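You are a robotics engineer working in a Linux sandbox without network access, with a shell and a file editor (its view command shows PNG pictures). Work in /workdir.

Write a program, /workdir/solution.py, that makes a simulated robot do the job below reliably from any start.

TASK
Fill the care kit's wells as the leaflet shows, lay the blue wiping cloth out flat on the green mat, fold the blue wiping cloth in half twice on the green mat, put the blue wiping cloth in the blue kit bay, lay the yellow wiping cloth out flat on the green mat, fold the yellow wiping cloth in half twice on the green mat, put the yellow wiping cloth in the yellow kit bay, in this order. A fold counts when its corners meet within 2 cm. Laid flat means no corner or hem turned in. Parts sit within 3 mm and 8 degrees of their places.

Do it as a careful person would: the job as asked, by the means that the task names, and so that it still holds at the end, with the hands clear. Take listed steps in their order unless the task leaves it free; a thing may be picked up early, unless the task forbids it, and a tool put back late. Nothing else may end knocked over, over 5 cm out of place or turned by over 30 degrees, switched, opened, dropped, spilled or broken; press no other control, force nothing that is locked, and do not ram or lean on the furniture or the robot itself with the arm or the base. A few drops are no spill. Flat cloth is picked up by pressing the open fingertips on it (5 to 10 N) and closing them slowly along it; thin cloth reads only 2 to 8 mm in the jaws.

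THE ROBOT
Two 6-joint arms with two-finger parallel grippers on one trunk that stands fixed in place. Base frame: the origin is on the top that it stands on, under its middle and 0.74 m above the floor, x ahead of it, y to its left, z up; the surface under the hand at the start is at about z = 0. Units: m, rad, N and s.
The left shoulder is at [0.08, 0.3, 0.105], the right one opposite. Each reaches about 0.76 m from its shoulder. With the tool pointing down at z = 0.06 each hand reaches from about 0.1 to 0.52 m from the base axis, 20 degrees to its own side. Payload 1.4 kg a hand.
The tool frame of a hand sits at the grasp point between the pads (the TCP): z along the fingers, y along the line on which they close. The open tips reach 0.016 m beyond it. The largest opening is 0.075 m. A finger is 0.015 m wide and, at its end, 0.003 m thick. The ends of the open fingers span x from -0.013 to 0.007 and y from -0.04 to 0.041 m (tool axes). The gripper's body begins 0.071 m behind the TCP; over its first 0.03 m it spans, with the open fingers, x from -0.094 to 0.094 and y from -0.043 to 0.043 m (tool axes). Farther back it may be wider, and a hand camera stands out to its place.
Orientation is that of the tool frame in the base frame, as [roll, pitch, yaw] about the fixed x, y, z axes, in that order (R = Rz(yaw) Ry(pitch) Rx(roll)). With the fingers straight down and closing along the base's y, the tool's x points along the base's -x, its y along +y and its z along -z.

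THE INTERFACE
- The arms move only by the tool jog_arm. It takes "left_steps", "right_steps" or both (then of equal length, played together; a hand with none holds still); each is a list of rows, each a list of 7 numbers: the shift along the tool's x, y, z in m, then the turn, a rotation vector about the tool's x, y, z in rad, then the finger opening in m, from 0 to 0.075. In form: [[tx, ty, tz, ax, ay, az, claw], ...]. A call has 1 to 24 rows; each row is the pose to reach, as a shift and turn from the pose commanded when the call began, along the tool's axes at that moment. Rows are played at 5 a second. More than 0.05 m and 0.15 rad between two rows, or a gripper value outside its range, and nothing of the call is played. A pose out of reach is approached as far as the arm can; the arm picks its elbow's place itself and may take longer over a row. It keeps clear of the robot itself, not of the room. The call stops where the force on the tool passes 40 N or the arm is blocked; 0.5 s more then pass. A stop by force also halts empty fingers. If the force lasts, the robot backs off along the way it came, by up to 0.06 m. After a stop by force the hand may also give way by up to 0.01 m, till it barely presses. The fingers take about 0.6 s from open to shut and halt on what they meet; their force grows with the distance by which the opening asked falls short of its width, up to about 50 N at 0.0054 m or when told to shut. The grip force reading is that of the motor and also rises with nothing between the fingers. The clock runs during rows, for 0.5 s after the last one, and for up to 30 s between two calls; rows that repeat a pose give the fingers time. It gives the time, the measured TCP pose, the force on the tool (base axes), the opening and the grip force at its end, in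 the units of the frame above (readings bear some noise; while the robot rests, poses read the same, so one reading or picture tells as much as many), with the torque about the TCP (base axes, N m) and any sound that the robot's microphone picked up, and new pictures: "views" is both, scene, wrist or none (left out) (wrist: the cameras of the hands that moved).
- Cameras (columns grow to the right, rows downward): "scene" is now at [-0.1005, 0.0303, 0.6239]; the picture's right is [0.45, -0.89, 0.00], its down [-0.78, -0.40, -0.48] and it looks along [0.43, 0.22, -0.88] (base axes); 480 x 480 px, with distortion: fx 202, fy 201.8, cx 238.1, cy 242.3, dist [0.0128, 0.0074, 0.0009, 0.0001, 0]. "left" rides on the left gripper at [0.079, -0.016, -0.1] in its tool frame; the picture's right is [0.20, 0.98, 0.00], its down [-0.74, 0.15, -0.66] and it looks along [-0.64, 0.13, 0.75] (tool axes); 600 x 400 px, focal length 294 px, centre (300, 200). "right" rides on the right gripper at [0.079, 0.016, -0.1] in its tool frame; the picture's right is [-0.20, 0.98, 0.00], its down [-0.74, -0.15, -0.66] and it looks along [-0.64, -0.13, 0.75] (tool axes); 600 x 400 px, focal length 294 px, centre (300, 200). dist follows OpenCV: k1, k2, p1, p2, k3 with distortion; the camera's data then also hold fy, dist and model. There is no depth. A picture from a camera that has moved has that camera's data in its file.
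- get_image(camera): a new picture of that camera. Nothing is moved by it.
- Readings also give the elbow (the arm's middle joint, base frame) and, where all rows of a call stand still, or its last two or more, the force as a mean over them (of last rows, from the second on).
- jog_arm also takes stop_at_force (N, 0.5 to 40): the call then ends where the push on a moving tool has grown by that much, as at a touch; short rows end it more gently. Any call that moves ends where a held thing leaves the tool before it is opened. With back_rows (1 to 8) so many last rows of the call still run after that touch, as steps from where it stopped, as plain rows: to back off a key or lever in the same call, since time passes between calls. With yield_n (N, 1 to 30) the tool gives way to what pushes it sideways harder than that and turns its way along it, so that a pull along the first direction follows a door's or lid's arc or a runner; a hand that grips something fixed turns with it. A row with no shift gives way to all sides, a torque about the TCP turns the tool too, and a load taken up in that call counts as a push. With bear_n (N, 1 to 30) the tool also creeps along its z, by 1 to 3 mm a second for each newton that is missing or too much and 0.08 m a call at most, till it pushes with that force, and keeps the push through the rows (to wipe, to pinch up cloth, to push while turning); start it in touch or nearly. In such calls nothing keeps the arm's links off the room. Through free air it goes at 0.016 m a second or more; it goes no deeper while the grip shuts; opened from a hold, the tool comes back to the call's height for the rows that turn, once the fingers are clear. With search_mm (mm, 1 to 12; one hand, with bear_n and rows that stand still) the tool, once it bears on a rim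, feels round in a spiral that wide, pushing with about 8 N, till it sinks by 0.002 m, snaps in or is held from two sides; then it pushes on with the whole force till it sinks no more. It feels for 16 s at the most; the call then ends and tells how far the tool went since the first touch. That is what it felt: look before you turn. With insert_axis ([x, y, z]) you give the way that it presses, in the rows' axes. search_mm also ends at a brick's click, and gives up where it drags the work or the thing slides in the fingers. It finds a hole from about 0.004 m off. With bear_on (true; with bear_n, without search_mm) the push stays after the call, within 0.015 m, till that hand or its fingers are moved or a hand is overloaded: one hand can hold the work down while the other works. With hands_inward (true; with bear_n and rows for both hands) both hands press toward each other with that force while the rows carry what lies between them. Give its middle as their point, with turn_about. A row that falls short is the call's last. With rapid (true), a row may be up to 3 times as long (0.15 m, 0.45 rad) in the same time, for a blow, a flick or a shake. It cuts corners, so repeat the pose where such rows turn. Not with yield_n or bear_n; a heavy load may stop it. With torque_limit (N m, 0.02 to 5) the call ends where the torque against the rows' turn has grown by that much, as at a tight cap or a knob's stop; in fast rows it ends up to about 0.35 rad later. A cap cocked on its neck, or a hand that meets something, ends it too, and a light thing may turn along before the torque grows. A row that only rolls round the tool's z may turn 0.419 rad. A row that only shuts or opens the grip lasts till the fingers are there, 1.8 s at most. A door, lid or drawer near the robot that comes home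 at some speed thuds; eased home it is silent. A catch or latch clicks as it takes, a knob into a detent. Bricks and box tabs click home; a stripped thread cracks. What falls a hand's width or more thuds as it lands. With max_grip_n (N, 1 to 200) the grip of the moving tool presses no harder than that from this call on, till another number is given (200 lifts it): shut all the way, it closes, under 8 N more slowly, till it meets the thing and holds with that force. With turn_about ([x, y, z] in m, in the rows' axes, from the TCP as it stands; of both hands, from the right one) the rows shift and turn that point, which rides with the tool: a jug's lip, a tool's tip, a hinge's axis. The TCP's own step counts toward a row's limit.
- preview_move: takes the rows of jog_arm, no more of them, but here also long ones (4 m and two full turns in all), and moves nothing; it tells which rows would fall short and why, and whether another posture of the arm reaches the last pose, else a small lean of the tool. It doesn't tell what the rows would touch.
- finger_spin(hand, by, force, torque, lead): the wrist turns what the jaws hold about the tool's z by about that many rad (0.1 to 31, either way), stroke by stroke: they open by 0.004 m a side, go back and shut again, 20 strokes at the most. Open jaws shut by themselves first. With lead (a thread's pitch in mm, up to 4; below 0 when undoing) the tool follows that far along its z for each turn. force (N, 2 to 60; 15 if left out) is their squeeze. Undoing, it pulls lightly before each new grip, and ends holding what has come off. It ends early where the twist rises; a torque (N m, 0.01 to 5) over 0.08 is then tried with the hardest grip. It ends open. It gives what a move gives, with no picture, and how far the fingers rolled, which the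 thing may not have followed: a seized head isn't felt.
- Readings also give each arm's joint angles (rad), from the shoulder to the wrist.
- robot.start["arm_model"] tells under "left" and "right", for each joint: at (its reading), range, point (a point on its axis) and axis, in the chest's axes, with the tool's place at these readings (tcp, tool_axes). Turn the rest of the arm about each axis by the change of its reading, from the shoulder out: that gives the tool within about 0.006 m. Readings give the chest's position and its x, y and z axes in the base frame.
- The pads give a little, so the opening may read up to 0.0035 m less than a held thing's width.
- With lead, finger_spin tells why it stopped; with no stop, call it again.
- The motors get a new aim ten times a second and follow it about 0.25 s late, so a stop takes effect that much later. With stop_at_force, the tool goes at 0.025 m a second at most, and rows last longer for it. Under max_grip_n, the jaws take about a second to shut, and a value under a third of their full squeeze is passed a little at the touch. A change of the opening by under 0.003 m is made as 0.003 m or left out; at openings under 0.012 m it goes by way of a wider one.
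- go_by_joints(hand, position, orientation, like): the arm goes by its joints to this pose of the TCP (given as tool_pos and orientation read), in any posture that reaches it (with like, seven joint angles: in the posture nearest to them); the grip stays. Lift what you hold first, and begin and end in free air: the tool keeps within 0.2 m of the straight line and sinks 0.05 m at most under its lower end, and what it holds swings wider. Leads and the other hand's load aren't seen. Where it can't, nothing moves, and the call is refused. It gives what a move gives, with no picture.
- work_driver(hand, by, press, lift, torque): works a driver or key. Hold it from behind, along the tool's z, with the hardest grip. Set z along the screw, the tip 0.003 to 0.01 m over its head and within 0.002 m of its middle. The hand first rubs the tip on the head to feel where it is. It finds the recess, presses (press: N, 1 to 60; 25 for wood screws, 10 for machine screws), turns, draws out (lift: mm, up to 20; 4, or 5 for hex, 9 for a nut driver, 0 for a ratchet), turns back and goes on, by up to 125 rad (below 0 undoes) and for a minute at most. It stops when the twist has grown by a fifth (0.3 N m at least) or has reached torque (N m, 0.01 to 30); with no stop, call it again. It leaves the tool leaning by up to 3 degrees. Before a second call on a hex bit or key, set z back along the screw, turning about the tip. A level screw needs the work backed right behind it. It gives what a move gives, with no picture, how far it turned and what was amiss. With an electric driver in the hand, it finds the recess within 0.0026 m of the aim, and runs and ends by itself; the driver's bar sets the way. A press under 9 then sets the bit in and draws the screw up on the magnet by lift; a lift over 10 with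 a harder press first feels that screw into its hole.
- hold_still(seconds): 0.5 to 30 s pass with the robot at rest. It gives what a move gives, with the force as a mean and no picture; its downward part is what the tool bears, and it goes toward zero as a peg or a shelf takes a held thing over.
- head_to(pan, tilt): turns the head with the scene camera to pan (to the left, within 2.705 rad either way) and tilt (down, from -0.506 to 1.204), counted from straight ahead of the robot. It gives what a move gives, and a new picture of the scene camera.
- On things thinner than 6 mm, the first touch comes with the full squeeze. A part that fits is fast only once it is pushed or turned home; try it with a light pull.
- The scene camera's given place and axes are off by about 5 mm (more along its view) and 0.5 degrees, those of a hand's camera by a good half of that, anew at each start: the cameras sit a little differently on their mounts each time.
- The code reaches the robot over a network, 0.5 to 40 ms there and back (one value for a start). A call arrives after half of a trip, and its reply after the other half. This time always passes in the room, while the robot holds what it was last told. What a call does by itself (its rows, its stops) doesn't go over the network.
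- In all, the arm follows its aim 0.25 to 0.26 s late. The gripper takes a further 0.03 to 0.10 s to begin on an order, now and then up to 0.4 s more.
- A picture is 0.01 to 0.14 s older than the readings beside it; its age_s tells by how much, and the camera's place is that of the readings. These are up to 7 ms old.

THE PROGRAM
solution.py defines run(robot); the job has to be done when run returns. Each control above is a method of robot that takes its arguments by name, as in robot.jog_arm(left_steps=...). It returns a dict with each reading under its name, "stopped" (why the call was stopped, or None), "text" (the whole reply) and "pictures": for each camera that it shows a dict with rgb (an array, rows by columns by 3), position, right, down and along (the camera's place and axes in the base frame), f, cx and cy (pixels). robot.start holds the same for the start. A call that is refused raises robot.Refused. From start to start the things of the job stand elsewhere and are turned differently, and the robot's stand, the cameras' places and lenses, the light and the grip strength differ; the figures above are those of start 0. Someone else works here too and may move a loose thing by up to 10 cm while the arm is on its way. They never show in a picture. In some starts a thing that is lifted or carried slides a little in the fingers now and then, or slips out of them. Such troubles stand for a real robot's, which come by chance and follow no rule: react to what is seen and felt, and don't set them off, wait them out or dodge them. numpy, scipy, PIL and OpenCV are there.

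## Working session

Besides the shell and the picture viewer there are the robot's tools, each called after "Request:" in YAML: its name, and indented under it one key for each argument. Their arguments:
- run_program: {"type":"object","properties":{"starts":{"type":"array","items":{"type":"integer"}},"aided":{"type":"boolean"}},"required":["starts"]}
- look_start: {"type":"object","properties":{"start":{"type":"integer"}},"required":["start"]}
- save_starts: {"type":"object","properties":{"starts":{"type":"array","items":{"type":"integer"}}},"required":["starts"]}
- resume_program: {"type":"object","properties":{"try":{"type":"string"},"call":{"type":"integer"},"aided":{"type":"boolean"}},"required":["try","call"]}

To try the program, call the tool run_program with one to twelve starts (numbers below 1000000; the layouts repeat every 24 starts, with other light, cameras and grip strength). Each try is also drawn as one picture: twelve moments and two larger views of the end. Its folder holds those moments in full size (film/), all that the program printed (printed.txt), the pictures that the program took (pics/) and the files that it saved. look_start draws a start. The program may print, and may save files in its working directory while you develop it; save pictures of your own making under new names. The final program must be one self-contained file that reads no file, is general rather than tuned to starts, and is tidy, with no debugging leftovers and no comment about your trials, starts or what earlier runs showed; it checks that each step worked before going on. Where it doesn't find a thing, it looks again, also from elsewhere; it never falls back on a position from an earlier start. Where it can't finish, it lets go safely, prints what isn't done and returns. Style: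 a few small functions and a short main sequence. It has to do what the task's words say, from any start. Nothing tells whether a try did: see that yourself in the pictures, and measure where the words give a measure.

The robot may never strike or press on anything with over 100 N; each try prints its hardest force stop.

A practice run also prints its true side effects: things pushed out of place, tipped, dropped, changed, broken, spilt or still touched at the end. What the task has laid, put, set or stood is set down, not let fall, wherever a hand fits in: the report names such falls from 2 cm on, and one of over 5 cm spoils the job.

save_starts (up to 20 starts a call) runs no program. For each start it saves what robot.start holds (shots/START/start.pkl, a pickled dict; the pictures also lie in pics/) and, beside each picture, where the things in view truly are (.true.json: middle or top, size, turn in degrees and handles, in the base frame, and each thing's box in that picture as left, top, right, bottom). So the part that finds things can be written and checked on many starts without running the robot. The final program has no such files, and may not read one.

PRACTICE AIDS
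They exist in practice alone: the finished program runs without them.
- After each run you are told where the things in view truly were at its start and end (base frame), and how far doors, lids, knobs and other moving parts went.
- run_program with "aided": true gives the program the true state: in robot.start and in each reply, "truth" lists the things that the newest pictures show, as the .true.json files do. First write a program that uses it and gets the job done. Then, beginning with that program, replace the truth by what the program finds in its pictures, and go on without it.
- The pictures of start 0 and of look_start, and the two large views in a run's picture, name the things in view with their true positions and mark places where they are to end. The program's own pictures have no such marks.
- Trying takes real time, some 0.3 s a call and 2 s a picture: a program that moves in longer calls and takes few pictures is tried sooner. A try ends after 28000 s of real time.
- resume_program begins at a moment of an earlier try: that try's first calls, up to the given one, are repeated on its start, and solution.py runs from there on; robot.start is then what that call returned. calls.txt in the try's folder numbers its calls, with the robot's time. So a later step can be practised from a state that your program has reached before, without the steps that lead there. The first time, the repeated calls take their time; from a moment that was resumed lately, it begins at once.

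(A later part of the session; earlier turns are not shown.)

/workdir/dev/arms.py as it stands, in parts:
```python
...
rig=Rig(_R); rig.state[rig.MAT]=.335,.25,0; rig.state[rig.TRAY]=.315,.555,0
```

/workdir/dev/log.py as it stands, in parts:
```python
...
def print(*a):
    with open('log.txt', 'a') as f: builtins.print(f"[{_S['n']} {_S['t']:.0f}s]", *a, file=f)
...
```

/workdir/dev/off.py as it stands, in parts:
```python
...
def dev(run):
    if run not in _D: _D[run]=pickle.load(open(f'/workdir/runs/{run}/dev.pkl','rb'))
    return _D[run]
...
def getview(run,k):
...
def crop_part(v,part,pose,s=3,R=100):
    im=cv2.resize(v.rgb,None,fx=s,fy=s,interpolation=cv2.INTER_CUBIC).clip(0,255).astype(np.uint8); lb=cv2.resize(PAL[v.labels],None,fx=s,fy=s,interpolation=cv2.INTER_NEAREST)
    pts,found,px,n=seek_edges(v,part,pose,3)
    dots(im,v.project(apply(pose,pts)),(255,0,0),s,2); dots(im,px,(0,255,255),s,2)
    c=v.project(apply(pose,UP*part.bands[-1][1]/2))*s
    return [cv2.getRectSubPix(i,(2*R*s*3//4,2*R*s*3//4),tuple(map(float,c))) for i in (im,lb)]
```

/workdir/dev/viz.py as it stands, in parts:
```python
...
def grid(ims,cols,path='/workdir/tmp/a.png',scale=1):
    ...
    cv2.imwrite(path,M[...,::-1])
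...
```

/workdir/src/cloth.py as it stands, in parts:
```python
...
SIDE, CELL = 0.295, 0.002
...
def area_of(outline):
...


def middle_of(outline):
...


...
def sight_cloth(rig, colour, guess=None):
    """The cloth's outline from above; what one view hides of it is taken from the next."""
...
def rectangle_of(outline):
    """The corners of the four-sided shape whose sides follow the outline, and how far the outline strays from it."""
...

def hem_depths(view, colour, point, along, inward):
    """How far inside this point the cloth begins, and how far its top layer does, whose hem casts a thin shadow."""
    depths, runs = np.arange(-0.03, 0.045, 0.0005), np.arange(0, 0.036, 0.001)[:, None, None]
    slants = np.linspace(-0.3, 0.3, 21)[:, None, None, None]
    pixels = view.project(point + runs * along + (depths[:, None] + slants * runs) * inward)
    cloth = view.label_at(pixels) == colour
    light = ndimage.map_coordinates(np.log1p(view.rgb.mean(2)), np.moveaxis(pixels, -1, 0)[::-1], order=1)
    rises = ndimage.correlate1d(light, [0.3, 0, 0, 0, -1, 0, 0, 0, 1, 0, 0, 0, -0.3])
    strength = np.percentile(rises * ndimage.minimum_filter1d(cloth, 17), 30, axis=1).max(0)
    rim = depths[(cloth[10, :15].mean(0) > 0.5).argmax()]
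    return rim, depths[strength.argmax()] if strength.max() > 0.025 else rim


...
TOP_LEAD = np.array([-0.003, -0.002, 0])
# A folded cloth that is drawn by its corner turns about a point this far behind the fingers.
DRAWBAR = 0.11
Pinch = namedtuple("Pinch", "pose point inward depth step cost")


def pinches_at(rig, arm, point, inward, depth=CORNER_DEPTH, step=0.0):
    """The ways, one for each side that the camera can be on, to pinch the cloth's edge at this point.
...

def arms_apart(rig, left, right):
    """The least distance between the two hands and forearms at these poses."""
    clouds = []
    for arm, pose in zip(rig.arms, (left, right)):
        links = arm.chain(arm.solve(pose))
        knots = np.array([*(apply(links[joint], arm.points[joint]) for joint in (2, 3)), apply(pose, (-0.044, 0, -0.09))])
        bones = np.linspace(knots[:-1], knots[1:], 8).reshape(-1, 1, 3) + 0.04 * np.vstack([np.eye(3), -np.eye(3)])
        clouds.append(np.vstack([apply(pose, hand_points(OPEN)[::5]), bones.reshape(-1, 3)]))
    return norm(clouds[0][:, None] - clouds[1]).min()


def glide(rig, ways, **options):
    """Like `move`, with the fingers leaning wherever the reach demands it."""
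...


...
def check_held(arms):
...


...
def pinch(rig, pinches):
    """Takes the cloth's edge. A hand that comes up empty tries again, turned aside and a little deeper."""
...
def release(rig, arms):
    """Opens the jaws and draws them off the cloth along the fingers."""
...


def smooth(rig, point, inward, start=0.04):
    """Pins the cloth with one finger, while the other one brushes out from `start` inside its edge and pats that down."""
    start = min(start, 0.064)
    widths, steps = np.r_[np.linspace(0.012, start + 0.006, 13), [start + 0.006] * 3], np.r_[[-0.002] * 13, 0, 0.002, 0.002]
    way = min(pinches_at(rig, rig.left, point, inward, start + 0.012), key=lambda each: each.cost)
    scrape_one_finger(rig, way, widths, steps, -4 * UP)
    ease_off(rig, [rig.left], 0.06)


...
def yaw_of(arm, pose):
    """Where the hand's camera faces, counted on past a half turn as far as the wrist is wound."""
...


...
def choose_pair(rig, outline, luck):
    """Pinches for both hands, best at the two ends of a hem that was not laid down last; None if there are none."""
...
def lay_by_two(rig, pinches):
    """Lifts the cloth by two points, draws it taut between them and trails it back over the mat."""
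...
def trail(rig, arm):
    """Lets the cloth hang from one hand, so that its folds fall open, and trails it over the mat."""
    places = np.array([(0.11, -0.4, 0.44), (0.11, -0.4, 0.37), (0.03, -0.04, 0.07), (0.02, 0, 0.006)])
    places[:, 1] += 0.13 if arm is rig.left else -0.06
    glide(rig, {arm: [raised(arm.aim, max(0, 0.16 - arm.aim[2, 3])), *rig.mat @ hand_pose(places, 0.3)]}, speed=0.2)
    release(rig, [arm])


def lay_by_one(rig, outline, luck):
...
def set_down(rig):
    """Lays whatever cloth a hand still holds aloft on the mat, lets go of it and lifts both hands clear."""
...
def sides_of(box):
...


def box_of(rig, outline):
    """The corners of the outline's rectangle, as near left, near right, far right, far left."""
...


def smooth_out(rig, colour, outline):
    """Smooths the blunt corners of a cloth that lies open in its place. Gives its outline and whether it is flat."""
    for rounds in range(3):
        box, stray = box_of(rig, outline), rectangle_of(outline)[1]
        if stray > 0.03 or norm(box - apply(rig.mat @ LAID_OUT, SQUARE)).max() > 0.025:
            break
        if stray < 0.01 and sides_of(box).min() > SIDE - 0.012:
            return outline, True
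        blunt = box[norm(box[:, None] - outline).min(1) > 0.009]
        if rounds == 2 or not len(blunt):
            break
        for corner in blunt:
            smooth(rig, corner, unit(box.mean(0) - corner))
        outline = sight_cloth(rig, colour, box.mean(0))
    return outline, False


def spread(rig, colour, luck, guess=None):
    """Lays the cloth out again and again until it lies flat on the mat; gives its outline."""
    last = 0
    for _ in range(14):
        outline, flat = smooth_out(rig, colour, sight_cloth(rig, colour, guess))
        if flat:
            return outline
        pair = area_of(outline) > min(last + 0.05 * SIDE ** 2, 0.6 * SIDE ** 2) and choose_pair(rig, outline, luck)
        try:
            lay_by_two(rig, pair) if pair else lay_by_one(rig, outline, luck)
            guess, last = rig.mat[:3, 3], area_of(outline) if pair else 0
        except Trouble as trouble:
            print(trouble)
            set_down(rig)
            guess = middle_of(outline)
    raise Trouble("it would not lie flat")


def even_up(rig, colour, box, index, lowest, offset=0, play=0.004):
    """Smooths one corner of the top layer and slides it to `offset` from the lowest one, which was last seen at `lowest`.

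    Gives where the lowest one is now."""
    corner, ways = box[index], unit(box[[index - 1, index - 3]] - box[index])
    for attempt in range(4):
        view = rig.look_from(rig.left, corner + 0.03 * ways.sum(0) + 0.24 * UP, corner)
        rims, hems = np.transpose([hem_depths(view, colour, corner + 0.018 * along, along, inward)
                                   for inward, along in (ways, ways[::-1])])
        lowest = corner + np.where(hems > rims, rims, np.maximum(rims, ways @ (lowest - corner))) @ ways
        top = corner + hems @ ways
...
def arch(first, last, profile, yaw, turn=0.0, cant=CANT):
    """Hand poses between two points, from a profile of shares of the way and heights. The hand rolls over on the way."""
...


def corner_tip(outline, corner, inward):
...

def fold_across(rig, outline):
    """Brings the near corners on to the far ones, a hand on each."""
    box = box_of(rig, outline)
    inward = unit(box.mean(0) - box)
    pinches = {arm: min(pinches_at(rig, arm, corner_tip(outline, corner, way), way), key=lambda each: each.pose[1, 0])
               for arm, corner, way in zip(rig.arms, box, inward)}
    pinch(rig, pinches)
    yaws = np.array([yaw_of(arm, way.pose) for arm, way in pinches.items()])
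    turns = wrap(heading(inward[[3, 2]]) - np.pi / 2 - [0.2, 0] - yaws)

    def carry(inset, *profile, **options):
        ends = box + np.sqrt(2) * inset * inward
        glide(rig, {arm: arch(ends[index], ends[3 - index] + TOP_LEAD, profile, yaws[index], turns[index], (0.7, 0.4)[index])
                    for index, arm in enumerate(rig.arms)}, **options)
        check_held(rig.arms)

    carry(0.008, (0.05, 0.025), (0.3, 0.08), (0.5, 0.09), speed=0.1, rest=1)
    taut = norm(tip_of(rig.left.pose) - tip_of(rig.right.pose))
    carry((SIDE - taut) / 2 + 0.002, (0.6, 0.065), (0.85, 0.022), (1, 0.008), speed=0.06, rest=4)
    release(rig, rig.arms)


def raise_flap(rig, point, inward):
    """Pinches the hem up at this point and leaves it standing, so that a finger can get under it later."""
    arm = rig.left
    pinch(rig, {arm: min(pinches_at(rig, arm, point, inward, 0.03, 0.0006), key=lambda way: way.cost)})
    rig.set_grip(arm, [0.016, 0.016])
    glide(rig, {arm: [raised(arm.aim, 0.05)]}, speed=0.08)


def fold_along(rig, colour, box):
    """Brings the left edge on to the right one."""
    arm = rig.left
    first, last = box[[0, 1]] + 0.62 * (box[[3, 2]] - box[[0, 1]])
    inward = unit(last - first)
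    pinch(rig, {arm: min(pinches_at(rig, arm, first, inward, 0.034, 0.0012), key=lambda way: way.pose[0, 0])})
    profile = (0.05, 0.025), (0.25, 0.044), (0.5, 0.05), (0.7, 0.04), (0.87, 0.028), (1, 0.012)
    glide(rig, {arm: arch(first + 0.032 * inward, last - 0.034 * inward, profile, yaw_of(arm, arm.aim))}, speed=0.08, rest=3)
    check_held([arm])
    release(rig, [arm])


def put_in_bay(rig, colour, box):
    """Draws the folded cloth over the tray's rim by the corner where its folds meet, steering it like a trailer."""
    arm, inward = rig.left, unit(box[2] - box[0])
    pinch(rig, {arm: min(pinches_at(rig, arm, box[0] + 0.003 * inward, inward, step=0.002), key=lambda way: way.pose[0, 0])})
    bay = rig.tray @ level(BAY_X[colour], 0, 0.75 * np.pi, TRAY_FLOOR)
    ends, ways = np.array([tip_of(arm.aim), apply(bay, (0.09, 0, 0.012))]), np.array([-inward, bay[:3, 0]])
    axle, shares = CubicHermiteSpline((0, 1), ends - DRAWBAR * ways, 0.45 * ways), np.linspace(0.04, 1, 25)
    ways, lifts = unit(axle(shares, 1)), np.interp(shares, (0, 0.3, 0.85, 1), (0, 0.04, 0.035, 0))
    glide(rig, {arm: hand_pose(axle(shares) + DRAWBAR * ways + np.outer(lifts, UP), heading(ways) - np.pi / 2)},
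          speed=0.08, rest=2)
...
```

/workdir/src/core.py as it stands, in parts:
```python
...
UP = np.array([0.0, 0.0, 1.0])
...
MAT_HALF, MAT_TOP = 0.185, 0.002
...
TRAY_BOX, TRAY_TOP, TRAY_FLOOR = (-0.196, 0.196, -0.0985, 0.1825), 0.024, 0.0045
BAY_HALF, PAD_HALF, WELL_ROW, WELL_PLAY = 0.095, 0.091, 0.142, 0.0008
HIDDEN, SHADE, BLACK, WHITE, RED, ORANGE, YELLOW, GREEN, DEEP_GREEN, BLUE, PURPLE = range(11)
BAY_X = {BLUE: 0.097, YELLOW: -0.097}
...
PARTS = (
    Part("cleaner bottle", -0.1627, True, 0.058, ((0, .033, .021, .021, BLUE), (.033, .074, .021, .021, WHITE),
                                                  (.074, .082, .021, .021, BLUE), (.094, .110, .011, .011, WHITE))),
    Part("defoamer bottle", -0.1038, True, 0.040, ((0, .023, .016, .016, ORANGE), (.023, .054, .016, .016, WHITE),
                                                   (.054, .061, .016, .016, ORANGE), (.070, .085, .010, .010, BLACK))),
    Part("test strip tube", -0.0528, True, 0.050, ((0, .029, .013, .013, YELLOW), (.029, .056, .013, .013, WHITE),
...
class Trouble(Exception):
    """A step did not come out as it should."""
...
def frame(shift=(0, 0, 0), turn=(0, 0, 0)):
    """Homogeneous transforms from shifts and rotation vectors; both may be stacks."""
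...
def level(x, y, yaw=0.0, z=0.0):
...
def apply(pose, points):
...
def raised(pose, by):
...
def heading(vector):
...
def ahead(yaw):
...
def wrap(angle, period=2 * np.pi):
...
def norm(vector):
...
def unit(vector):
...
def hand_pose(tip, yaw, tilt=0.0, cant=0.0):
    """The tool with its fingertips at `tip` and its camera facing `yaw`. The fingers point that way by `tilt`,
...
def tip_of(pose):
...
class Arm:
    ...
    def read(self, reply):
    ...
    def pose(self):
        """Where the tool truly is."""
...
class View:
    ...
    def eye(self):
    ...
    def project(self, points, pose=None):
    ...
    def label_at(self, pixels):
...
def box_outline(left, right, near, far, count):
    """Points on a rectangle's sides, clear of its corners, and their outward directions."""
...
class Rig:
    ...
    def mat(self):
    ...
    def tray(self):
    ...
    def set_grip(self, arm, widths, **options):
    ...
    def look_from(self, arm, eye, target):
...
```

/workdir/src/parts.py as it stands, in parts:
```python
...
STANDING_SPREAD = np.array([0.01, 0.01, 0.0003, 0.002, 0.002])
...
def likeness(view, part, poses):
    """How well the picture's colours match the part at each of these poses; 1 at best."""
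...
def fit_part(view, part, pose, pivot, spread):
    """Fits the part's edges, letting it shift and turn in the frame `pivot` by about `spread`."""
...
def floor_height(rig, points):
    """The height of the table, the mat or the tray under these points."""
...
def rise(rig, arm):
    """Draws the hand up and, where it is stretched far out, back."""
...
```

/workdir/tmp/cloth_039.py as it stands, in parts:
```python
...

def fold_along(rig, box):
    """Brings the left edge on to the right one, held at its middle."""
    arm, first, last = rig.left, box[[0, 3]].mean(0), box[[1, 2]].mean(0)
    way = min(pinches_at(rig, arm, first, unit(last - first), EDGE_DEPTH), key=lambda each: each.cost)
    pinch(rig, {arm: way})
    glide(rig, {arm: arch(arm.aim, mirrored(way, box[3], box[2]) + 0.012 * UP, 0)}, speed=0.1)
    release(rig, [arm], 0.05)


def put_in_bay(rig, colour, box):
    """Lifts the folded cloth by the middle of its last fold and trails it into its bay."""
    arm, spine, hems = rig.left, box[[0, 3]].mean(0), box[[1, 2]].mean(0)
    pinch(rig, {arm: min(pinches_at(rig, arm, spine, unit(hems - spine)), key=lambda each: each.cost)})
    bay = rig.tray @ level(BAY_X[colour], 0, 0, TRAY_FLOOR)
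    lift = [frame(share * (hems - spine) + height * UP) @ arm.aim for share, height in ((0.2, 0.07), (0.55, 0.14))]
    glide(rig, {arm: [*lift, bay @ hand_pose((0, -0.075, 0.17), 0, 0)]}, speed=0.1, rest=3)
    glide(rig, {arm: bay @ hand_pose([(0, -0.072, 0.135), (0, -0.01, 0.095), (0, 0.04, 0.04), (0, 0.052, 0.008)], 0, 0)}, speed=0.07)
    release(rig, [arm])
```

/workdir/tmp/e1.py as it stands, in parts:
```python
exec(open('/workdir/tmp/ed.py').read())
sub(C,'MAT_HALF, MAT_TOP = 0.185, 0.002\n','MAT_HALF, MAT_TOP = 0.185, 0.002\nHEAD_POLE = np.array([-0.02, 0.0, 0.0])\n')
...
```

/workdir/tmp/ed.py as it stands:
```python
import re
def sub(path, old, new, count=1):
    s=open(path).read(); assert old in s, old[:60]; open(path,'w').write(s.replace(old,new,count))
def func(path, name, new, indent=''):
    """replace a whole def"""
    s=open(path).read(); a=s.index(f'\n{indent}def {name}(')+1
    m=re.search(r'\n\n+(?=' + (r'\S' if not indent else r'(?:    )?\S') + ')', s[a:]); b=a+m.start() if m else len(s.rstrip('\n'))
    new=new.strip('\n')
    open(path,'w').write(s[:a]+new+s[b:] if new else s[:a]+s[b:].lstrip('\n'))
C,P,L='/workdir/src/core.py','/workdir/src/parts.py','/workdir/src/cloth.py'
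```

View /workdir/tmp/a.png

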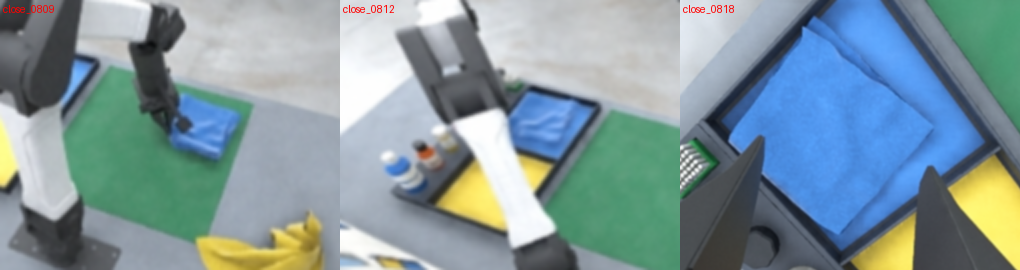

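```bash
cd /workdir
python3 - <<'EOF'
exec(open('tmp/ed.py').read())
sub(L,'''def arms_apart(''','''def best_pinch(rig, arm, point, inward, facing=(0, 0, 0), **shape):
    """The handiest pinch at this point, with the camera `facing` that way if it can."""
    ways = pinches_at(rig, arm, point, inward, **shape)
    if not ways:
        raise Trouble(f"the {arm.side} hand has no room to pinch it at {point.round(2)}")
    return min(ways, key=lambda way: way.cost + 9 * way.pose[:3, 0] @ facing)


def arms_apart(''')
sub(L,"way = min(pinches_at(rig, rig.left, point, inward, start + 0.012), key=lambda each: each.cost)","way = best_pinch(rig, rig.left, point, inward, depth=start + 0.012)")
sub(L,"    start = min(start, 0.064)\n","")
sub(L,"(0.02, 0, 0.006)])","(0.02, 0, 0.011)])")
sub(L,'''def hem_depths(''','''def flaws_of(outline, box):
    """Where a corner or a hem falls short of the rectangle `box`, as (point, inward direction, shortfall)."""
    rim = np.linspace(box, np.roll(box, -1, 0), 50, endpoint=False, axis=1).reshape(-1, 3)
    inward = unit(np.cross(UP, np.roll(rim, -4, 0) - np.roll(rim, 4, 0)))
    short = ((outline[KDTree(outline).query(rim)[1]] - rim) * inward).sum(1)
    worst = (short == ndimage.maximum_filter1d(short, 17, mode="wrap")) & (short > 0.0065)
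    return list(zip(rim[worst], inward[worst], short[worst]))


def hem_depths(''')
func(L,'smooth_out','''
def well_placed(rig, box):
    """Whether the open cloth lies on the mat, clear of the tray, and where both hands can fold it."""
    return (np.abs(apply(np.linalg.inv(rig.mat), box)).max() < MAT_HALF + 0.002
            and apply(np.linalg.inv(rig.tray), box)[:, 1].max() < TRAY_BOX[2] - 0.028
            and norm(box[2] - rig.right.base) < 0.605 and norm(box[0] - rig.left.base) > 0.145)


def smooth_out(rig, colour, outline, tolerance):
    """Smooths the corners and hems of a cloth that lies open in its place. Gives its outline and whether it is flat."""
    for rounds in range(3):
        box, stray = box_of(rig, outline), rectangle_of(outline)[1]
        if stray > 0.036 or np.abs(sides_of(box) - SIDE).max() > 0.025 or not well_placed(rig, box):
            break
        flaws = flaws_of(outline, box)
        if (rounds or not flaws) and stray < tolerance and sides_of(box).min() > SIDE - 0.012:
            return outline, True
        if rounds == 2 or not flaws:
            break
        for point, inward, short in flaws:
            smooth(rig, point, inward, np.clip(2 * short + 0.014, 0.04, 0.064))
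        outline = sight_cloth(rig, colour, box.mean(0))
    return outline, False
''')
func(L,'spread','''
def spread(rig, colour, luck, guess=None):
    """Lays the cloth out again and again until it lies flat on the mat; gives its outline."""
    last = 0
    for tolerance in np.linspace(0.008, 0.013, 16):
        outline = sight_cloth(rig, colour, guess)
        try:
            outline, flat = smooth_out(rig, colour, outline, tolerance)
            if flat:
                return outline
            pair = area_of(outline) > min(last + 0.05 * SIDE ** 2, 0.6 * SIDE ** 2) and choose_pair(rig, outline, luck)
            lay_by_two(rig, pair) if pair else lay_by_one(rig, outline, luck)
            guess, last = rig.mat[:3, 3], area_of(outline) if pair else 0
        except Trouble as trouble:
            print(f"Laying the cloth out again: {trouble}.")
            set_down(rig)
            guess = middle_of(outline)
    raise Trouble("it would not lie flat")


def sight_folded(rig, colour, expected):
    """The corners of the folded cloth, which has to have the shape of the rectangle `expected`."""
    outline = sight_cloth(rig, colour, expected.mean(0))
    box = box_of(rig, outline)
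    if rectangle_of(outline)[1] > 0.025 or np.abs(sides_of(box) - sides_of(expected)).max() > 0.025:
        raise Trouble("the fold has not come out square")
    return box
''')
func(L,'fold_across','''
def raise_flap(rig, point, inward):
    """Pinches the hem up at this point and leaves it standing, so that a finger can get under it later."""
    arm = rig.left
    pinch(rig, {arm: best_pinch(rig, arm, point, inward, depth=0.03, step=0.0006)})
    rig.set_grip(arm, [0.016, 0.016])
    glide(rig, {arm: [raised(arm.aim, 0.05)]}, speed=0.08)


def fold_across(rig, outline, box):
    """Brings the near corners on to the far ones, a hand on each."""
    inward = unit(box.mean(0) - box)
    pinches = {arm: best_pinch(rig, arm, corner_tip(outline, corner, way), way, (0, 1, 0))
               for arm, corner, way in zip(rig.arms, box, inward)}
    pinch(rig, pinches)
    yaws = np.array([yaw_of(arm, way.pose) for arm, way in pinches.items()])
    turns = wrap(heading(inward[[3, 2]]) - np.pi / 2 - [0.2, 0] - yaws)

    def carry(inset, *profile, **options):
        ends = box + np.sqrt(2) * inset * inward
        glide(rig, {arm: arch(ends[index], ends[3 - index] + TOP_LEAD, profile, yaws[index], turns[index], (0.7, 0.4)[index])
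                    for index, arm in enumerate(rig.arms)}, **options)
        check_held(rig.arms)

    carry(0.008, (0.05, 0.025), (0.3, 0.08), (0.5, 0.09), speed=0.1, rest=1)
    taut = norm(tip_of(rig.left.pose) - tip_of(rig.right.pose))
    carry((SIDE - taut) / 2 + 0.002, (0.6, 0.065), (0.85, 0.022), (1, 0.008), speed=0.06, rest=4)
    release(rig, rig.arms)
''')
s=open(L).read(); a=s.rindex('def raise_flap(')
s=s[:a]+'''def fold_along(rig, box):
    """Brings the left edge on to the right one."""
    arm = rig.left
    first, last = box[[0, 1]] + FLAP_SHARE * (box[[3, 2]] - box[[0, 1]])
    inward = unit(last - first)
    pinch(rig, {arm: best_pinch(rig, arm, first, inward, (1, 0, 0), depth=0.034, step=0.0012)})
    profile = (0.05, 0.025), (0.25, 0.044), (0.5, 0.05), (0.7, 0.04), (0.87, 0.028), (1, 0.012)
    glide(rig, {arm: arch(first + 0.032 * inward, last - 0.031 * inward, profile, yaw_of(arm, arm.aim))}, speed=0.08, rest=3)
    check_held([arm])
    release(rig, [arm])


def fold_twice(rig, colour, outline):
    """Folds the flat cloth away from the robot and then to the right; gives the corners of the square that is left."""
    flat = box_of(rig, outline)
    raise_flap(rig, flat[0] + (1 + FLAP_SHARE) / 2 * (flat[3] - flat[0]), unit(flat[2] - flat[3]))
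    fold_across(rig, outline, flat)
    half = sight_folded(rig, colour, (flat + flat[[3, 2, 2, 3]]) / 2)
    even_up(rig, colour, half, 3, flat[3], offset=(0, -0.005, 0))
    lowest = even_up(rig, colour, half, 2, flat[2])
    half = sight_folded(rig, colour, half)
    fold_along(rig, half)
    quarter = sight_folded(rig, colour, (half + half[[1, 1, 2, 2]]) / 2)
    even_up(rig, colour, quarter, 2, lowest, play=0.013)
    return sight_folded(rig, colour, quarter)


def check_in_bay(rig, colour):
    """Checks that none of the cloth shows on the bay's rim or beyond it."""
    bay = rig.tray @ level(BAY_X[colour], 0)
    rise(rig, rig.left)
    view = rig.look_from(rig.left, apply(bay, (0, -0.03, 0.32)), bay[:3, 3])
    rim = box_outline(*(BAY_HALF + 0.004) * np.array([-1, 1, -1, 1]), 30)[0] + TRAY_TOP * UP
    if (view.label_at(view.project(apply(bay, rim))) == colour).mean() > 0.1:
        raise Trouble("it lies across the rim of its bay")


def put_in_bay(rig, colour, box):
    """Draws the folded cloth over the tray's rim by the corner where its folds meet, steering it like a trailer."""
    arm, inward = rig.left, unit(box[2] - box[0])
    pinch(rig, {arm: best_pinch(rig, arm, box[0] + 0.003 * inward, inward, (1, 0, 0), step=0.002)})
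    ends = np.array([tip_of(arm.aim), apply(rig.tray, (BAY_X[colour] - 0.061, 0.057, TRAY_FLOOR + 0.012))])
    ways = np.array([-inward, rig.tray[:3, :3] @ ahead(2.22)])
    axle, shares = CubicHermiteSpline((0, 1), ends - DRAWBAR * ways, 0.45 * ways), np.linspace(0.04, 1, 25)
    ways, lifts = unit(axle(shares, 1)), np.interp(shares, (0, 0.3, 0.85, 1), (0, 0.04, 0.035, 0))
    glide(rig, {arm: hand_pose(axle(shares) + DRAWBAR * ways + np.outer(lifts, UP), heading(ways) - np.pi / 2)},
          speed=0.08, rest=2)
    check_held([arm])
    release(rig, [arm])
    check_in_bay(rig, colour)


def stow_cloth(rig, colour):
    """Lays the cloth out flat, folds it and puts it in its bay; begins again where a step has gone wrong."""
    luck, guess = np.random.default_rng(colour), None
    for _ in range(4):
        outline, guess = spread(rig, colour, luck, guess), rig.mat[:3, 3]
        try:
            return put_in_bay(rig, colour, fold_twice(rig, colour, outline))
        except Trouble as trouble:
            print(f"Beginning the cloth again: {trouble}.")
            set_down(rig)
    raise Trouble("it would not stay folded")
'''
open(L,'w').write(s)
sub(L,'DRAWBAR = 0.11','DRAWBAR = 0.1\n# Where the half-folded cloth\'s edge is taken for the second fold, between the first fold (0) and the corners (1).\nFLAP_SHARE = 0.62')
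EOF
cat dev/off.py dev/arms.py dev/viz.py; grep -n "survey\|fuse\|REPLY" runs/040_start5/log.txt | cut -c1-140 | head -30;  grep -n "survey\|brush\|REPLY" runs/048_start24/log.txt | cut -c1-140 | head -30
```

```text
"""offline helper: exec this; views(run) rebuilds the registered views of a dev run"""
import sys,glob,pickle,json,os,time
sys.path.insert(0,'/workdir/dev'); from viz import *
exec(''.join(open(f'/workdir/src/{n}.py').read() for n in ('core','parts','cloth') if os.path.exists(f'/workdir/src/{n}.py')))
np.set_printoptions(suppress=True,linewidth=200,precision=3)
_D={}
def dev(run):
    if run not in _D: _D[run]=pickle.load(open(f'/workdir/runs/{run}/dev.pkl','rb'))
    return _D[run]
class FakeArm: base=np.array([.06,.3,0])
def getview(run,k):
    d=dev(run); m=d['views'][k]; k=m['k']
    fs=sorted(glob.glob(f'/workdir/runs/{run}/pics/*.png'),key=lambda f:int(os.path.basename(f).split('_')[0]))[-len(d['views']):]
    f=fs[k]; assert m['cam'] in f,(f,m['cam'])
    j=json.load(open(f[:-4]+'.json')); P=m['pose']
    pic=dict(rgb=cv2.imread(f)[...,::-1],f=m['focal'][0],fy=m['focal'][1],cx=m['centre'][0]+.5,cy=m['centre'][1]+.5,position=P[:3,3],right=P[:3,0],down=P[:3,1],along=P[:3,2])
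    if 'dist' in j: pic['dist']=j['dist']
    v=View(pic); v.labels[np.unpackbits(m['hidden']).reshape(v.labels.shape)>0]=HIDDEN; v.meta=m; v.file=f
    class G: mat=m['mat']; tray=m['tray']; left=FakeArm
    v.rig=G; v.W=level(.335,.25)@np.linalg.inv(m['mat'])
    return v
def dots(im,px,c,s=1,r=1):
    for p in np.reshape(px,(-1,2)): cv2.circle(im,(int(round((p[0]+.5)*s-.5)),int(round((p[1]+.5)*s-.5))),r,c,-1)
def crop_part(v,part,pose,s=3,R=100):
    im=cv2.resize(v.rgb,None,fx=s,fy=s,interpolation=cv2.INTER_CUBIC).clip(0,255).astype(np.uint8); lb=cv2.resize(PAL[v.labels],None,fx=s,fy=s,interpolation=cv2.INTER_NEAREST)
    pts,found,px,n=seek_edges(v,part,pose,3)
    dots(im,v.project(apply(pose,pts)),(255,0,0),s,2); dots(im,px,(0,255,255),s,2)
    c=v.project(apply(pose,UP*part.bands[-1][1]/2))*s
    return [cv2.getRectSubPix(i,(2*R*s*3//4,2*R*s*3//4),tuple(map(float,c))) for i in (im,lb)]
exec(open('/workdir/dev/off.py').read())
_st=pickle.load(open('/workdir/shots/1/start.pkl','rb'))
class _R: start=_st
rig=Rig(_R); rig.state[rig.MAT]=.335,.25,0; rig.state[rig.TRAY]=.315,.555,0
import numpy as np, cv2
PAL=np.array([[110,110,110],[70,0,50],[0,0,0],[235,235,235],[255,0,0],[255,140,0],[255,240,0],[90,200,120],[0,90,0],[40,100,255],[160,0,255]],np.uint8)
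def grid(ims,cols,path='/workdir/tmp/a.png',scale=1):
    ims=[cv2.resize(np.asarray(i).clip(0,255).astype(np.uint8),None,fx=scale,fy=scale,interpolation=cv2.INTER_AREA if scale<1 else cv2.INTER_CUBIC) for i in ims]
    h=max(i.shape[0] for i in ims);w=max(i.shape[1] for i in ims); cols=min(cols,len(ims))
    M=np.zeros((h*-(-len(ims)//cols),w*cols,3),np.uint8)
    for k,i in enumerate(ims): M[h*(k//cols):h*(k//cols)+i.shape[0],w*(k%cols):w*(k%cols)+i.shape[1]]=i
    cv2.imwrite(path,M[...,::-1])
def scatter(sets, title='', size=(420,360)):
    """sets: list of (xy array, colour)"""
    import numpy as np, cv2
    allp=np.vstack([np.reshape(p,(-1,2)) for p,_ in sets]); lo,hi=allp.min(0),allp.max(0); hi=hi+1e-9
    im=np.full((size[1],size[0],3),255,np.uint8); f=lambda p:(int(40+(p[0]-lo[0])/(hi[0]-lo[0])*(size[0]-50)),int(size[1]-20-(p[1]-lo[1])/(hi[1]-lo[1])*(size[1]-40)))
    for ax in (0,1):
        st=10**np.floor(np.log10((hi[ax]-lo[ax])/4)); st*= 5 if (hi[ax]-lo[ax])/st>20 else 2 if (hi[ax]-lo[ax])/st>8 else 1
        for v in np.arange(np.ceil(lo[ax]/st)*st,hi[ax],st):
            a,b=lo.copy(),hi.copy(); a[ax]=b[ax]=v; cv2.line(im,f(a),f(b),(215,215,215),1); cv2.putText(im,f'{v:.3g}' if abs(v)>1e-9 else '0',(f(a)[0]-12,size[1]-5) if ax==0 else (0,f(a)[1]+4),0,.35,(0,0,0),1)
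    for p,c in sets:
        for q in np.reshape(p,(-1,2)): cv2.circle(im,f(q),2,c,-1)
    cv2.putText(im,title,(50,14),0,.45,(0,0,0),1); return im
1:[11 16s] survey missing []
15:[33 43s] survey missing []
25:[50 68s] survey missing []
38:[70 94s] survey missing []
51:[90 120s] survey missing []
61:[108 147s] survey missing []
62:[108 147s] PLAN fuse case [0.262 0.298] [((81.0), (32.0)), ((0.0), (32.0))]
63:[110 152s] fuse case: it is no longer where it was seen
64:[118 162s] survey missing []
65:[118 162s] PLAN fuse case [0.2609 0.2813] [((6.0), (30.0)), ((90.0), (30.0))]
66:[120 166s] fuse case: it is no longer where it was seen
67:[126 175s] survey missing []
68:[126 175s] PLAN fuse case [0.2623 0.2978] [((74.0), (32.0)), ((0.0), (32.0))]
69:[131 184s] fuse case: the jaws closed to 0.0 m
70:[137 192s] survey missing []
153:[373 527s] REPLY jog_arm None ['right hand out of reach, approached as far as the arm can: row 10 (row 10: the arm would meet the other 
156:[376 529s] REPLY jog_arm None ['right hand out of reach, approached as far as the arm can: row 1 (row 1: the arm would meet the other ar
1:[11 17s] survey missing []
15:[34 43s] survey missing []
28:[55 72s] survey missing []
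40:[74 97s] survey missing []
54:[103 134s] survey missing []
68:[125 164s] survey missing []
82:[156 202s] survey missing []
83:[158 205s] PLAN hand brush [0.4293 0.0925] [((1.0), (38.0)), ((0.0), (38.0))]
84:[160 209s] hand brush: it is no longer where it was seen
85:[174 229s] survey missing []
86:[176 232s] PLAN hand brush [0.4376 0.0854] None
87:[176 232s] PLAN hand brush [0.4376 0.0854] [((19.0), (10.0)), ((-26.0), (10.0))]
88:[178 236s] hand brush: it is no longer where it was seen
89:[192 254s] survey missing []
90:[194 258s] PLAN hand brush [0.4309 0.1125] None
91:[194 258s] PLAN hand brush [0.4309 0.1125] [((1.0), (6.0)), ((-26.0), (6.0))]
129:[328 454s] REPLY jog_arm stopped in row 3 (left hand): the held thing left the tool; the commanded pose is now the measured one []
144:[367 500s] REPLY jog_arm stopped in row 3 (right hand): the held thing left the tool; the commanded pose is now the measured one []
182:[462 596s] REPLY jog_arm stopped in row 3 (left hand): the force on the tool passed its limit at 40 N (the readings are from after the s
232:[581 708s] REPLY jog_arm None ["right hand out of reach, approached as far as the arm can: row 1 (row 1: the arm can't take that pose fr
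302:[766 955s] REPLY jog_arm stopped in row 4 (right hand): the held thing left the tool; the commanded pose is now the measured one []
```

```bash
cd /workdir && python3 - <<'EOF'
exec(open('tmp/ed.py').read())
func(P,'spot_standing','''
def floor_grid(rig, centre, reach):
    """Places within `reach` of the pose `centre` where a part can rest."""
    steps = np.arange(-reach, reach, 0.004)
    spots = apply(centre, np.stack(np.meshgrid(steps, steps, [0.0]), -1).reshape(-1, 3))
    spots[:, 2] = floor_height(rig, spots)
    return spots[(spots[:, 2] < TRAY_TOP) & (norm(spots - rig.left.base) > 0.075)]


def spot_standing(rig, view, part, centre, reach, turned=True):
    """The likeness and the pose of the part where it best fits the view, within `reach` of the pose `centre`."""
    feet, key = floor_grid(rig, centre, reach), next(band for band in part.bands if band[4] != WHITE)
    front = feet + UP * np.mean(key[:2]) + key[3] * unit((view.eye - feet) * [1, 1, 0])
    feet = feet[view.label_at(view.project(front)) == key[4]]
    if not len(feet):
        return 0, None
    turns = heading(centre[:, 0]) + np.radians(np.arange(0, 180, 6) if turned and not part.round else [0])
    poses = frame(feet, turns[:, None, None] * UP).reshape(-1, 4, 4)
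    pose = poses[(likeness(view, part, poses) + 0.15 * (poses[:, 2, 3] == MAT_TOP)).argmax()]
    fit = fit_part(view, part, pose, pose, np.r_[STANDING_SPREAD, 0.2 if turned else 0.005])
    return likeness(view, part, fit[None])[0] - 0.1 * (pose[2, 3] != MAT_TOP), fit


def spot_fallen(rig, part, place):
    """The part's pose if views from three sides show that it lies on its side rather than stands at `place`, or None."""
    eyes = place[:3, 3] + 0.25 * UP + 0.09 * ahead(heading(place[:3, 3] - rig.left.base) + np.radians([100, 180, 260]))
    views = [rig.look_from(rig.left, eye, place[:3, 3]) for eye in eyes]
    spots, key = floor_grid(rig, place, 0.07), next(band for band in part.bands if band[4] != WHITE)
    stands = [spot_standing(rig, view, part, place, 0.07)[1] for view in views]
    poses = [np.array([place, *(pose for pose in stands if pose is not None)])]
    for side in range(1 if part.round else 2):
        lying = frame((-np.mean(key[:2]), 0, key[2 + side]), (0, np.pi / 2, 0)) @ level(0, 0, side * np.pi / 2)
        seen = sum(view.label_at(view.project(spots + UP * key[2 + side])) == key[4] for view in views)
        poses.append(frame(spots[seen > 0], np.radians(np.arange(0, 360, 8))[:, None, None] * UP).reshape(-1, 4, 4) @ lying)
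    poses = np.concatenate(poses)
    pose = poses[sum(likeness(view, part, poses) for view in views).argmax()]
    return pose if pose[2, 2] < 0.5 else None
''')
EOF
cat > dev/fall1.py <<'EOF'
exec(open('/workdir/dev/arms.py').read())
ims=[]
for run,part,lo,hi in (('040_start5',PARTS[5],104,131),('048_start24',PARTS[6],144,196)):
    vs=[getview(run,m['k']) for m in dev(run)['views'] if lo<=m['call']<=hi and m['cam']=='left']
    for v in vs:
        s,p=spot_standing(v.rig,v,part,v.rig.mat,MAT_HALF+.09)
        t=[o for o in v.meta['truth'] if o['name']==part.name]
        print(run,v.meta['call'],v.eye.round(2),round(s,2),p is not None and p[:2,3], t and {k:t[0][k] for k in t[0] if k in('centre','yaw','tilt','size')})
        if p is not None: place=p
    for use in (vs[:3],vs[-3:]):
        G=vs[0].rig; it=iter(use); G.look_from=lambda *a:next(it); place=spot_standing(G,vs[0],part,G.mat,MAT_HALF+.09)[1]
        t0=time.time(); p=spot_fallen(G,part,place); print('fallen',time.time()-t0,p is not None and (apply(p,UP*.022),p[:3,2],[likeness(v,part,p[None])[0].round(2) for v in use]),[likeness(v,part,place[None])[0].round(2) for v in use])
        if p is not None: ims+=[crop_part(v,part,p,3,50)[0] for v in use]
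grid(ims,6)
EOF
python3 dev/fall1.py 2>&1 | cut -c1-230 | head -40
```

```text
040_start5 108 [0.34 0.42 0.34] 0.85 [0.26  0.296] {'centre': [0.26, 0.286, 0.014], 'size': [0.046, 0.024, 0.046], 'yaw': 95.0, 'tilt': 88}
040_start5 110 [0.26 0.16 0.12] 0.77 [0.26  0.283] {'centre': [0.26, 0.286, 0.014], 'size': [0.046, 0.024, 0.046], 'yaw': 95.0, 'tilt': 88}
040_start5 116 [0.34 0.41 0.34] 0.55 [0.26  0.301] {'centre': [0.26, 0.286, 0.014], 'size': [0.046, 0.024, 0.046], 'yaw': 95.0, 'tilt': 88}
040_start5 118 [0.31 0.15 0.32] 0.92 [0.261 0.281] {'centre': [0.26, 0.286, 0.014], 'size': [0.046, 0.024, 0.046], 'yaw': 95.0, 'tilt': 88}
040_start5 120 [0.13 0.25 0.12] 0.63 [0.248 0.292] {'centre': [0.26, 0.286, 0.014], 'size': [0.046, 0.024, 0.046], 'yaw': 95.0, 'tilt': 88}
040_start5 126 [0.34 0.41 0.34] 0.92 [0.263 0.299] {'centre': [0.26, 0.286, 0.014], 'size': [0.046, 0.024, 0.046], 'yaw': 95.0, 'tilt': 88}
040_start5 128 [0.24 0.17 0.12] 0.7 [0.259 0.281] {'centre': [0.26, 0.286, 0.014], 'size': [0.046, 0.024, 0.046], 'yaw': 95.0, 'tilt': 88}
fallen 1.1542961597442627 (array([0.255, 0.286, 0.013]), array([-0.105,  0.995,  0.   ]), [np.float64(1.0), np.float64(0.83), np.float64(0.99)]) [np.float64(0.85), np.float64(0.56), np.float64(0.8)]
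fallen 1.186776876449585 (array([0.26 , 0.291, 0.013]), array([-0.998, -0.07 ,  0.   ]), [np.float64(0.97), np.float64(0.85), np.float64(0.99)]) [np.float64(0.44), np.float64(0.8), np.float64(0.48)]
048_start24 148 [0.33 0.42 0.35] 0.97 [0.429 0.109] {'centre': [0.43, 0.107, 0.024], 'size': [0.056, 0.03, 0.044], 'yaw': 112.0, 'tilt': 0}
048_start24 150 [0.31 0.15 0.35] 0 False {'centre': [0.43, 0.107, 0.024], 'size': [0.056, 0.03, 0.044], 'yaw': 112.0, 'tilt': 0}
048_start24 152 [0.41 0.25 0.25] 0 False {'centre': [0.43, 0.107, 0.024], 'size': [0.056, 0.03, 0.044], 'yaw': 112.0, 'tilt': 0}
048_start24 154 [0.29 0.15 0.37] 0.88 [0.428 0.111] {'centre': [0.43, 0.107, 0.024], 'size': [0.056, 0.03, 0.044], 'yaw': 112.0, 'tilt': 0}
048_start24 156 [0.33 0.5  0.37] 0 False {'centre': [0.43, 0.107, 0.024], 'size': [0.056, 0.03, 0.044], 'yaw': 112.0, 'tilt': 0}
048_start24 158 [0.42 0.11 0.25] 0 False {'centre': [0.43, 0.107, 0.024], 'size': [0.056, 0.03, 0.044], 'yaw': 112.0, 'tilt': 0}
048_start24 160 [0.29 0.07 0.1 ] 0.79 [0.432 0.112] {'centre': [0.43, 0.107, 0.024], 'size': [0.056, 0.03, 0.044], 'yaw': 112.0, 'tilt': 0}
048_start24 166 [0.33 0.42 0.35] 0.98 [0.427 0.108] {'centre': [0.43, 0.107, 0.024], 'size': [0.056, 0.03, 0.044], 'yaw': 112.0, 'tilt': 0}
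048_start24 168 [0.31 0.15 0.35] 0 False {'centre': [0.43, 0.107, 0.024], 'size': [0.056, 0.03, 0.044], 'yaw': 112.0, 'tilt': 0}
048_start24 170 [0.41 0.25 0.25] 0 False {'centre': [0.43, 0.107, 0.024], 'size': [0.056, 0.03, 0.044], 'yaw': 112.0, 'tilt': 0}
048_start24 172 [0.29 0.15 0.37] 0.9 [0.428 0.111] {'centre': [0.43, 0.107, 0.024], 'size': [0.056, 0.03, 0.044], 'yaw': 112.0, 'tilt': 0}
048_start24 174 [0.33 0.51 0.37] 0 False {'centre': [0.43, 0.107, 0.024], 'size': [0.056, 0.03, 0.044], 'yaw': 112.0, 'tilt': 0}
048_start24 176 [0.42 0.1  0.25] 0.09 [0.398 0.123] {'centre': [0.43, 0.107, 0.024], 'size': [0.056, 0.03, 0.044], 'yaw': 112.0, 'tilt': 0}
048_start24 178 [0.34 0.03 0.17] 0.71 [0.429 0.111] {'centre': [0.43, 0.107, 0.024], 'size': [0.056, 0.03, 0.044], 'yaw': 112.0, 'tilt': 0}
048_start24 184 [0.33 0.42 0.35] 0.94 [0.428 0.109] {'centre': [0.43, 0.107, 0.024], 'size': [0.056, 0.03, 0.044], 'yaw': 112.0, 'tilt': 0}
048_start24 186 [0.31 0.15 0.35] 0 False {'centre': [0.43, 0.107, 0.024], 'size': [0.056, 0.03, 0.044], 'yaw': 112.0, 'tilt': 0}
048_start24 188 [0.42 0.25 0.25] 0 False {'centre': [0.43, 0.107, 0.024], 'size': [0.056, 0.03, 0.044], 'yaw': 112.0, 'tilt': 0}
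048_start24 190 [0.29 0.16 0.37] 0.84 [0.428 0.112] {'centre': [0.43, 0.107, 0.024], 'size': [0.056, 0.03, 0.044], 'yaw': 112.0, 'tilt': 0}
048_start24 192 [0.33 0.5  0.37] 0 False {'centre': [0.43, 0.107, 0.024], 'size': [0.056, 0.03, 0.044], 'yaw': 112.0, 'tilt': 0}
048_start24 194 [0.42 0.1  0.25] 0.02 [0.399 0.141] {'centre': [0.43, 0.107, 0.024], 'size': [0.056, 0.03, 0.044], 'yaw': 112.0, 'tilt': 0}
048_start24 196 [0.33 0.09 0.17] 0.81 [0.428 0.111] {'centre': [0.43, 0.107, 0.024], 'size': [0.056, 0.03, 0.044], 'yaw': 112.0, 'tilt': 0}
fallen 0.19193506240844727 False [np.float64(0.97), np.float64(0.4), np.float64(0.4)]
fallen 0.24687528610229492 False [np.float64(0.4), np.float64(0.58), np.float64(0.71)]
```

View /workdir/tmp/a.png

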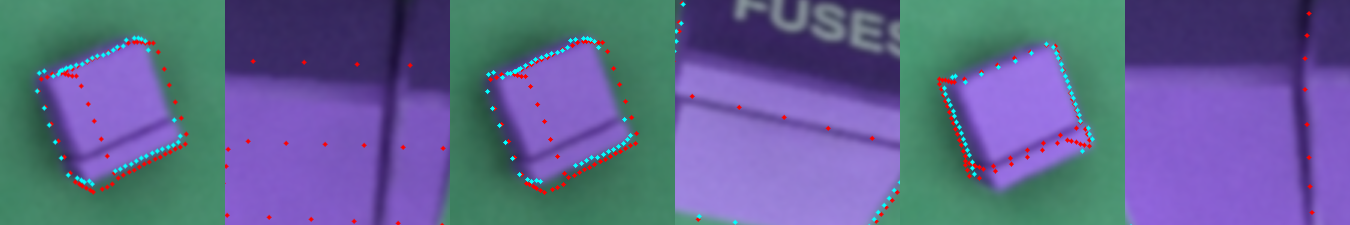

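```bash
cd /workdir && cat > tmp/t.py <<'EOF'
exec(open('/workdir/dev/arms.py').read())
ims=[];run='048_start24';part=PARTS[6]
for m in dev(run)['views']:
    if m['call'] in (148,150,152,158,160):
        v=getview(run,m['k']); p=np.linalg.inv(v.W)@level(.43,.107,np.radians(112),.002)
        ims.append(np.vstack(crop_part(v,part,p,2,70)))
        hsv=cv2.cvtColor(v.rgb/255,cv2.COLOR_RGB2HSV); g=np.isin(v.labels,(GREEN,DEEP_GREEN))
        f=fit_part(v,part,p@level(.002,.002,.15),p,np.r_[STANDING_SPREAD,.2])
        print(m['call'],np.percentile(hsv[g][:,1],[10,30,50,90,99]),likeness(v,part,p[None]),np.degrees(heading(f[:,0])))
grid(ims,5)
EOF
python3 tmp/t.py | head
```

```text
148 [0.464 0.483 0.497 0.527 0.547] [0.963] 113.46961749573637
150 [0.469 0.487 0.5   0.526 0.541] [0.4] 121.12383806675196
152 [0.475 0.491 0.505 0.537 0.554] [0.4] 121.12574128409219
158 [0.475 0.494 0.51  0.537 0.551] [0.833] 112.85487739009803
160 [0.427 0.457 0.472 0.752 0.817] [0.848] 118.76616770322023
```

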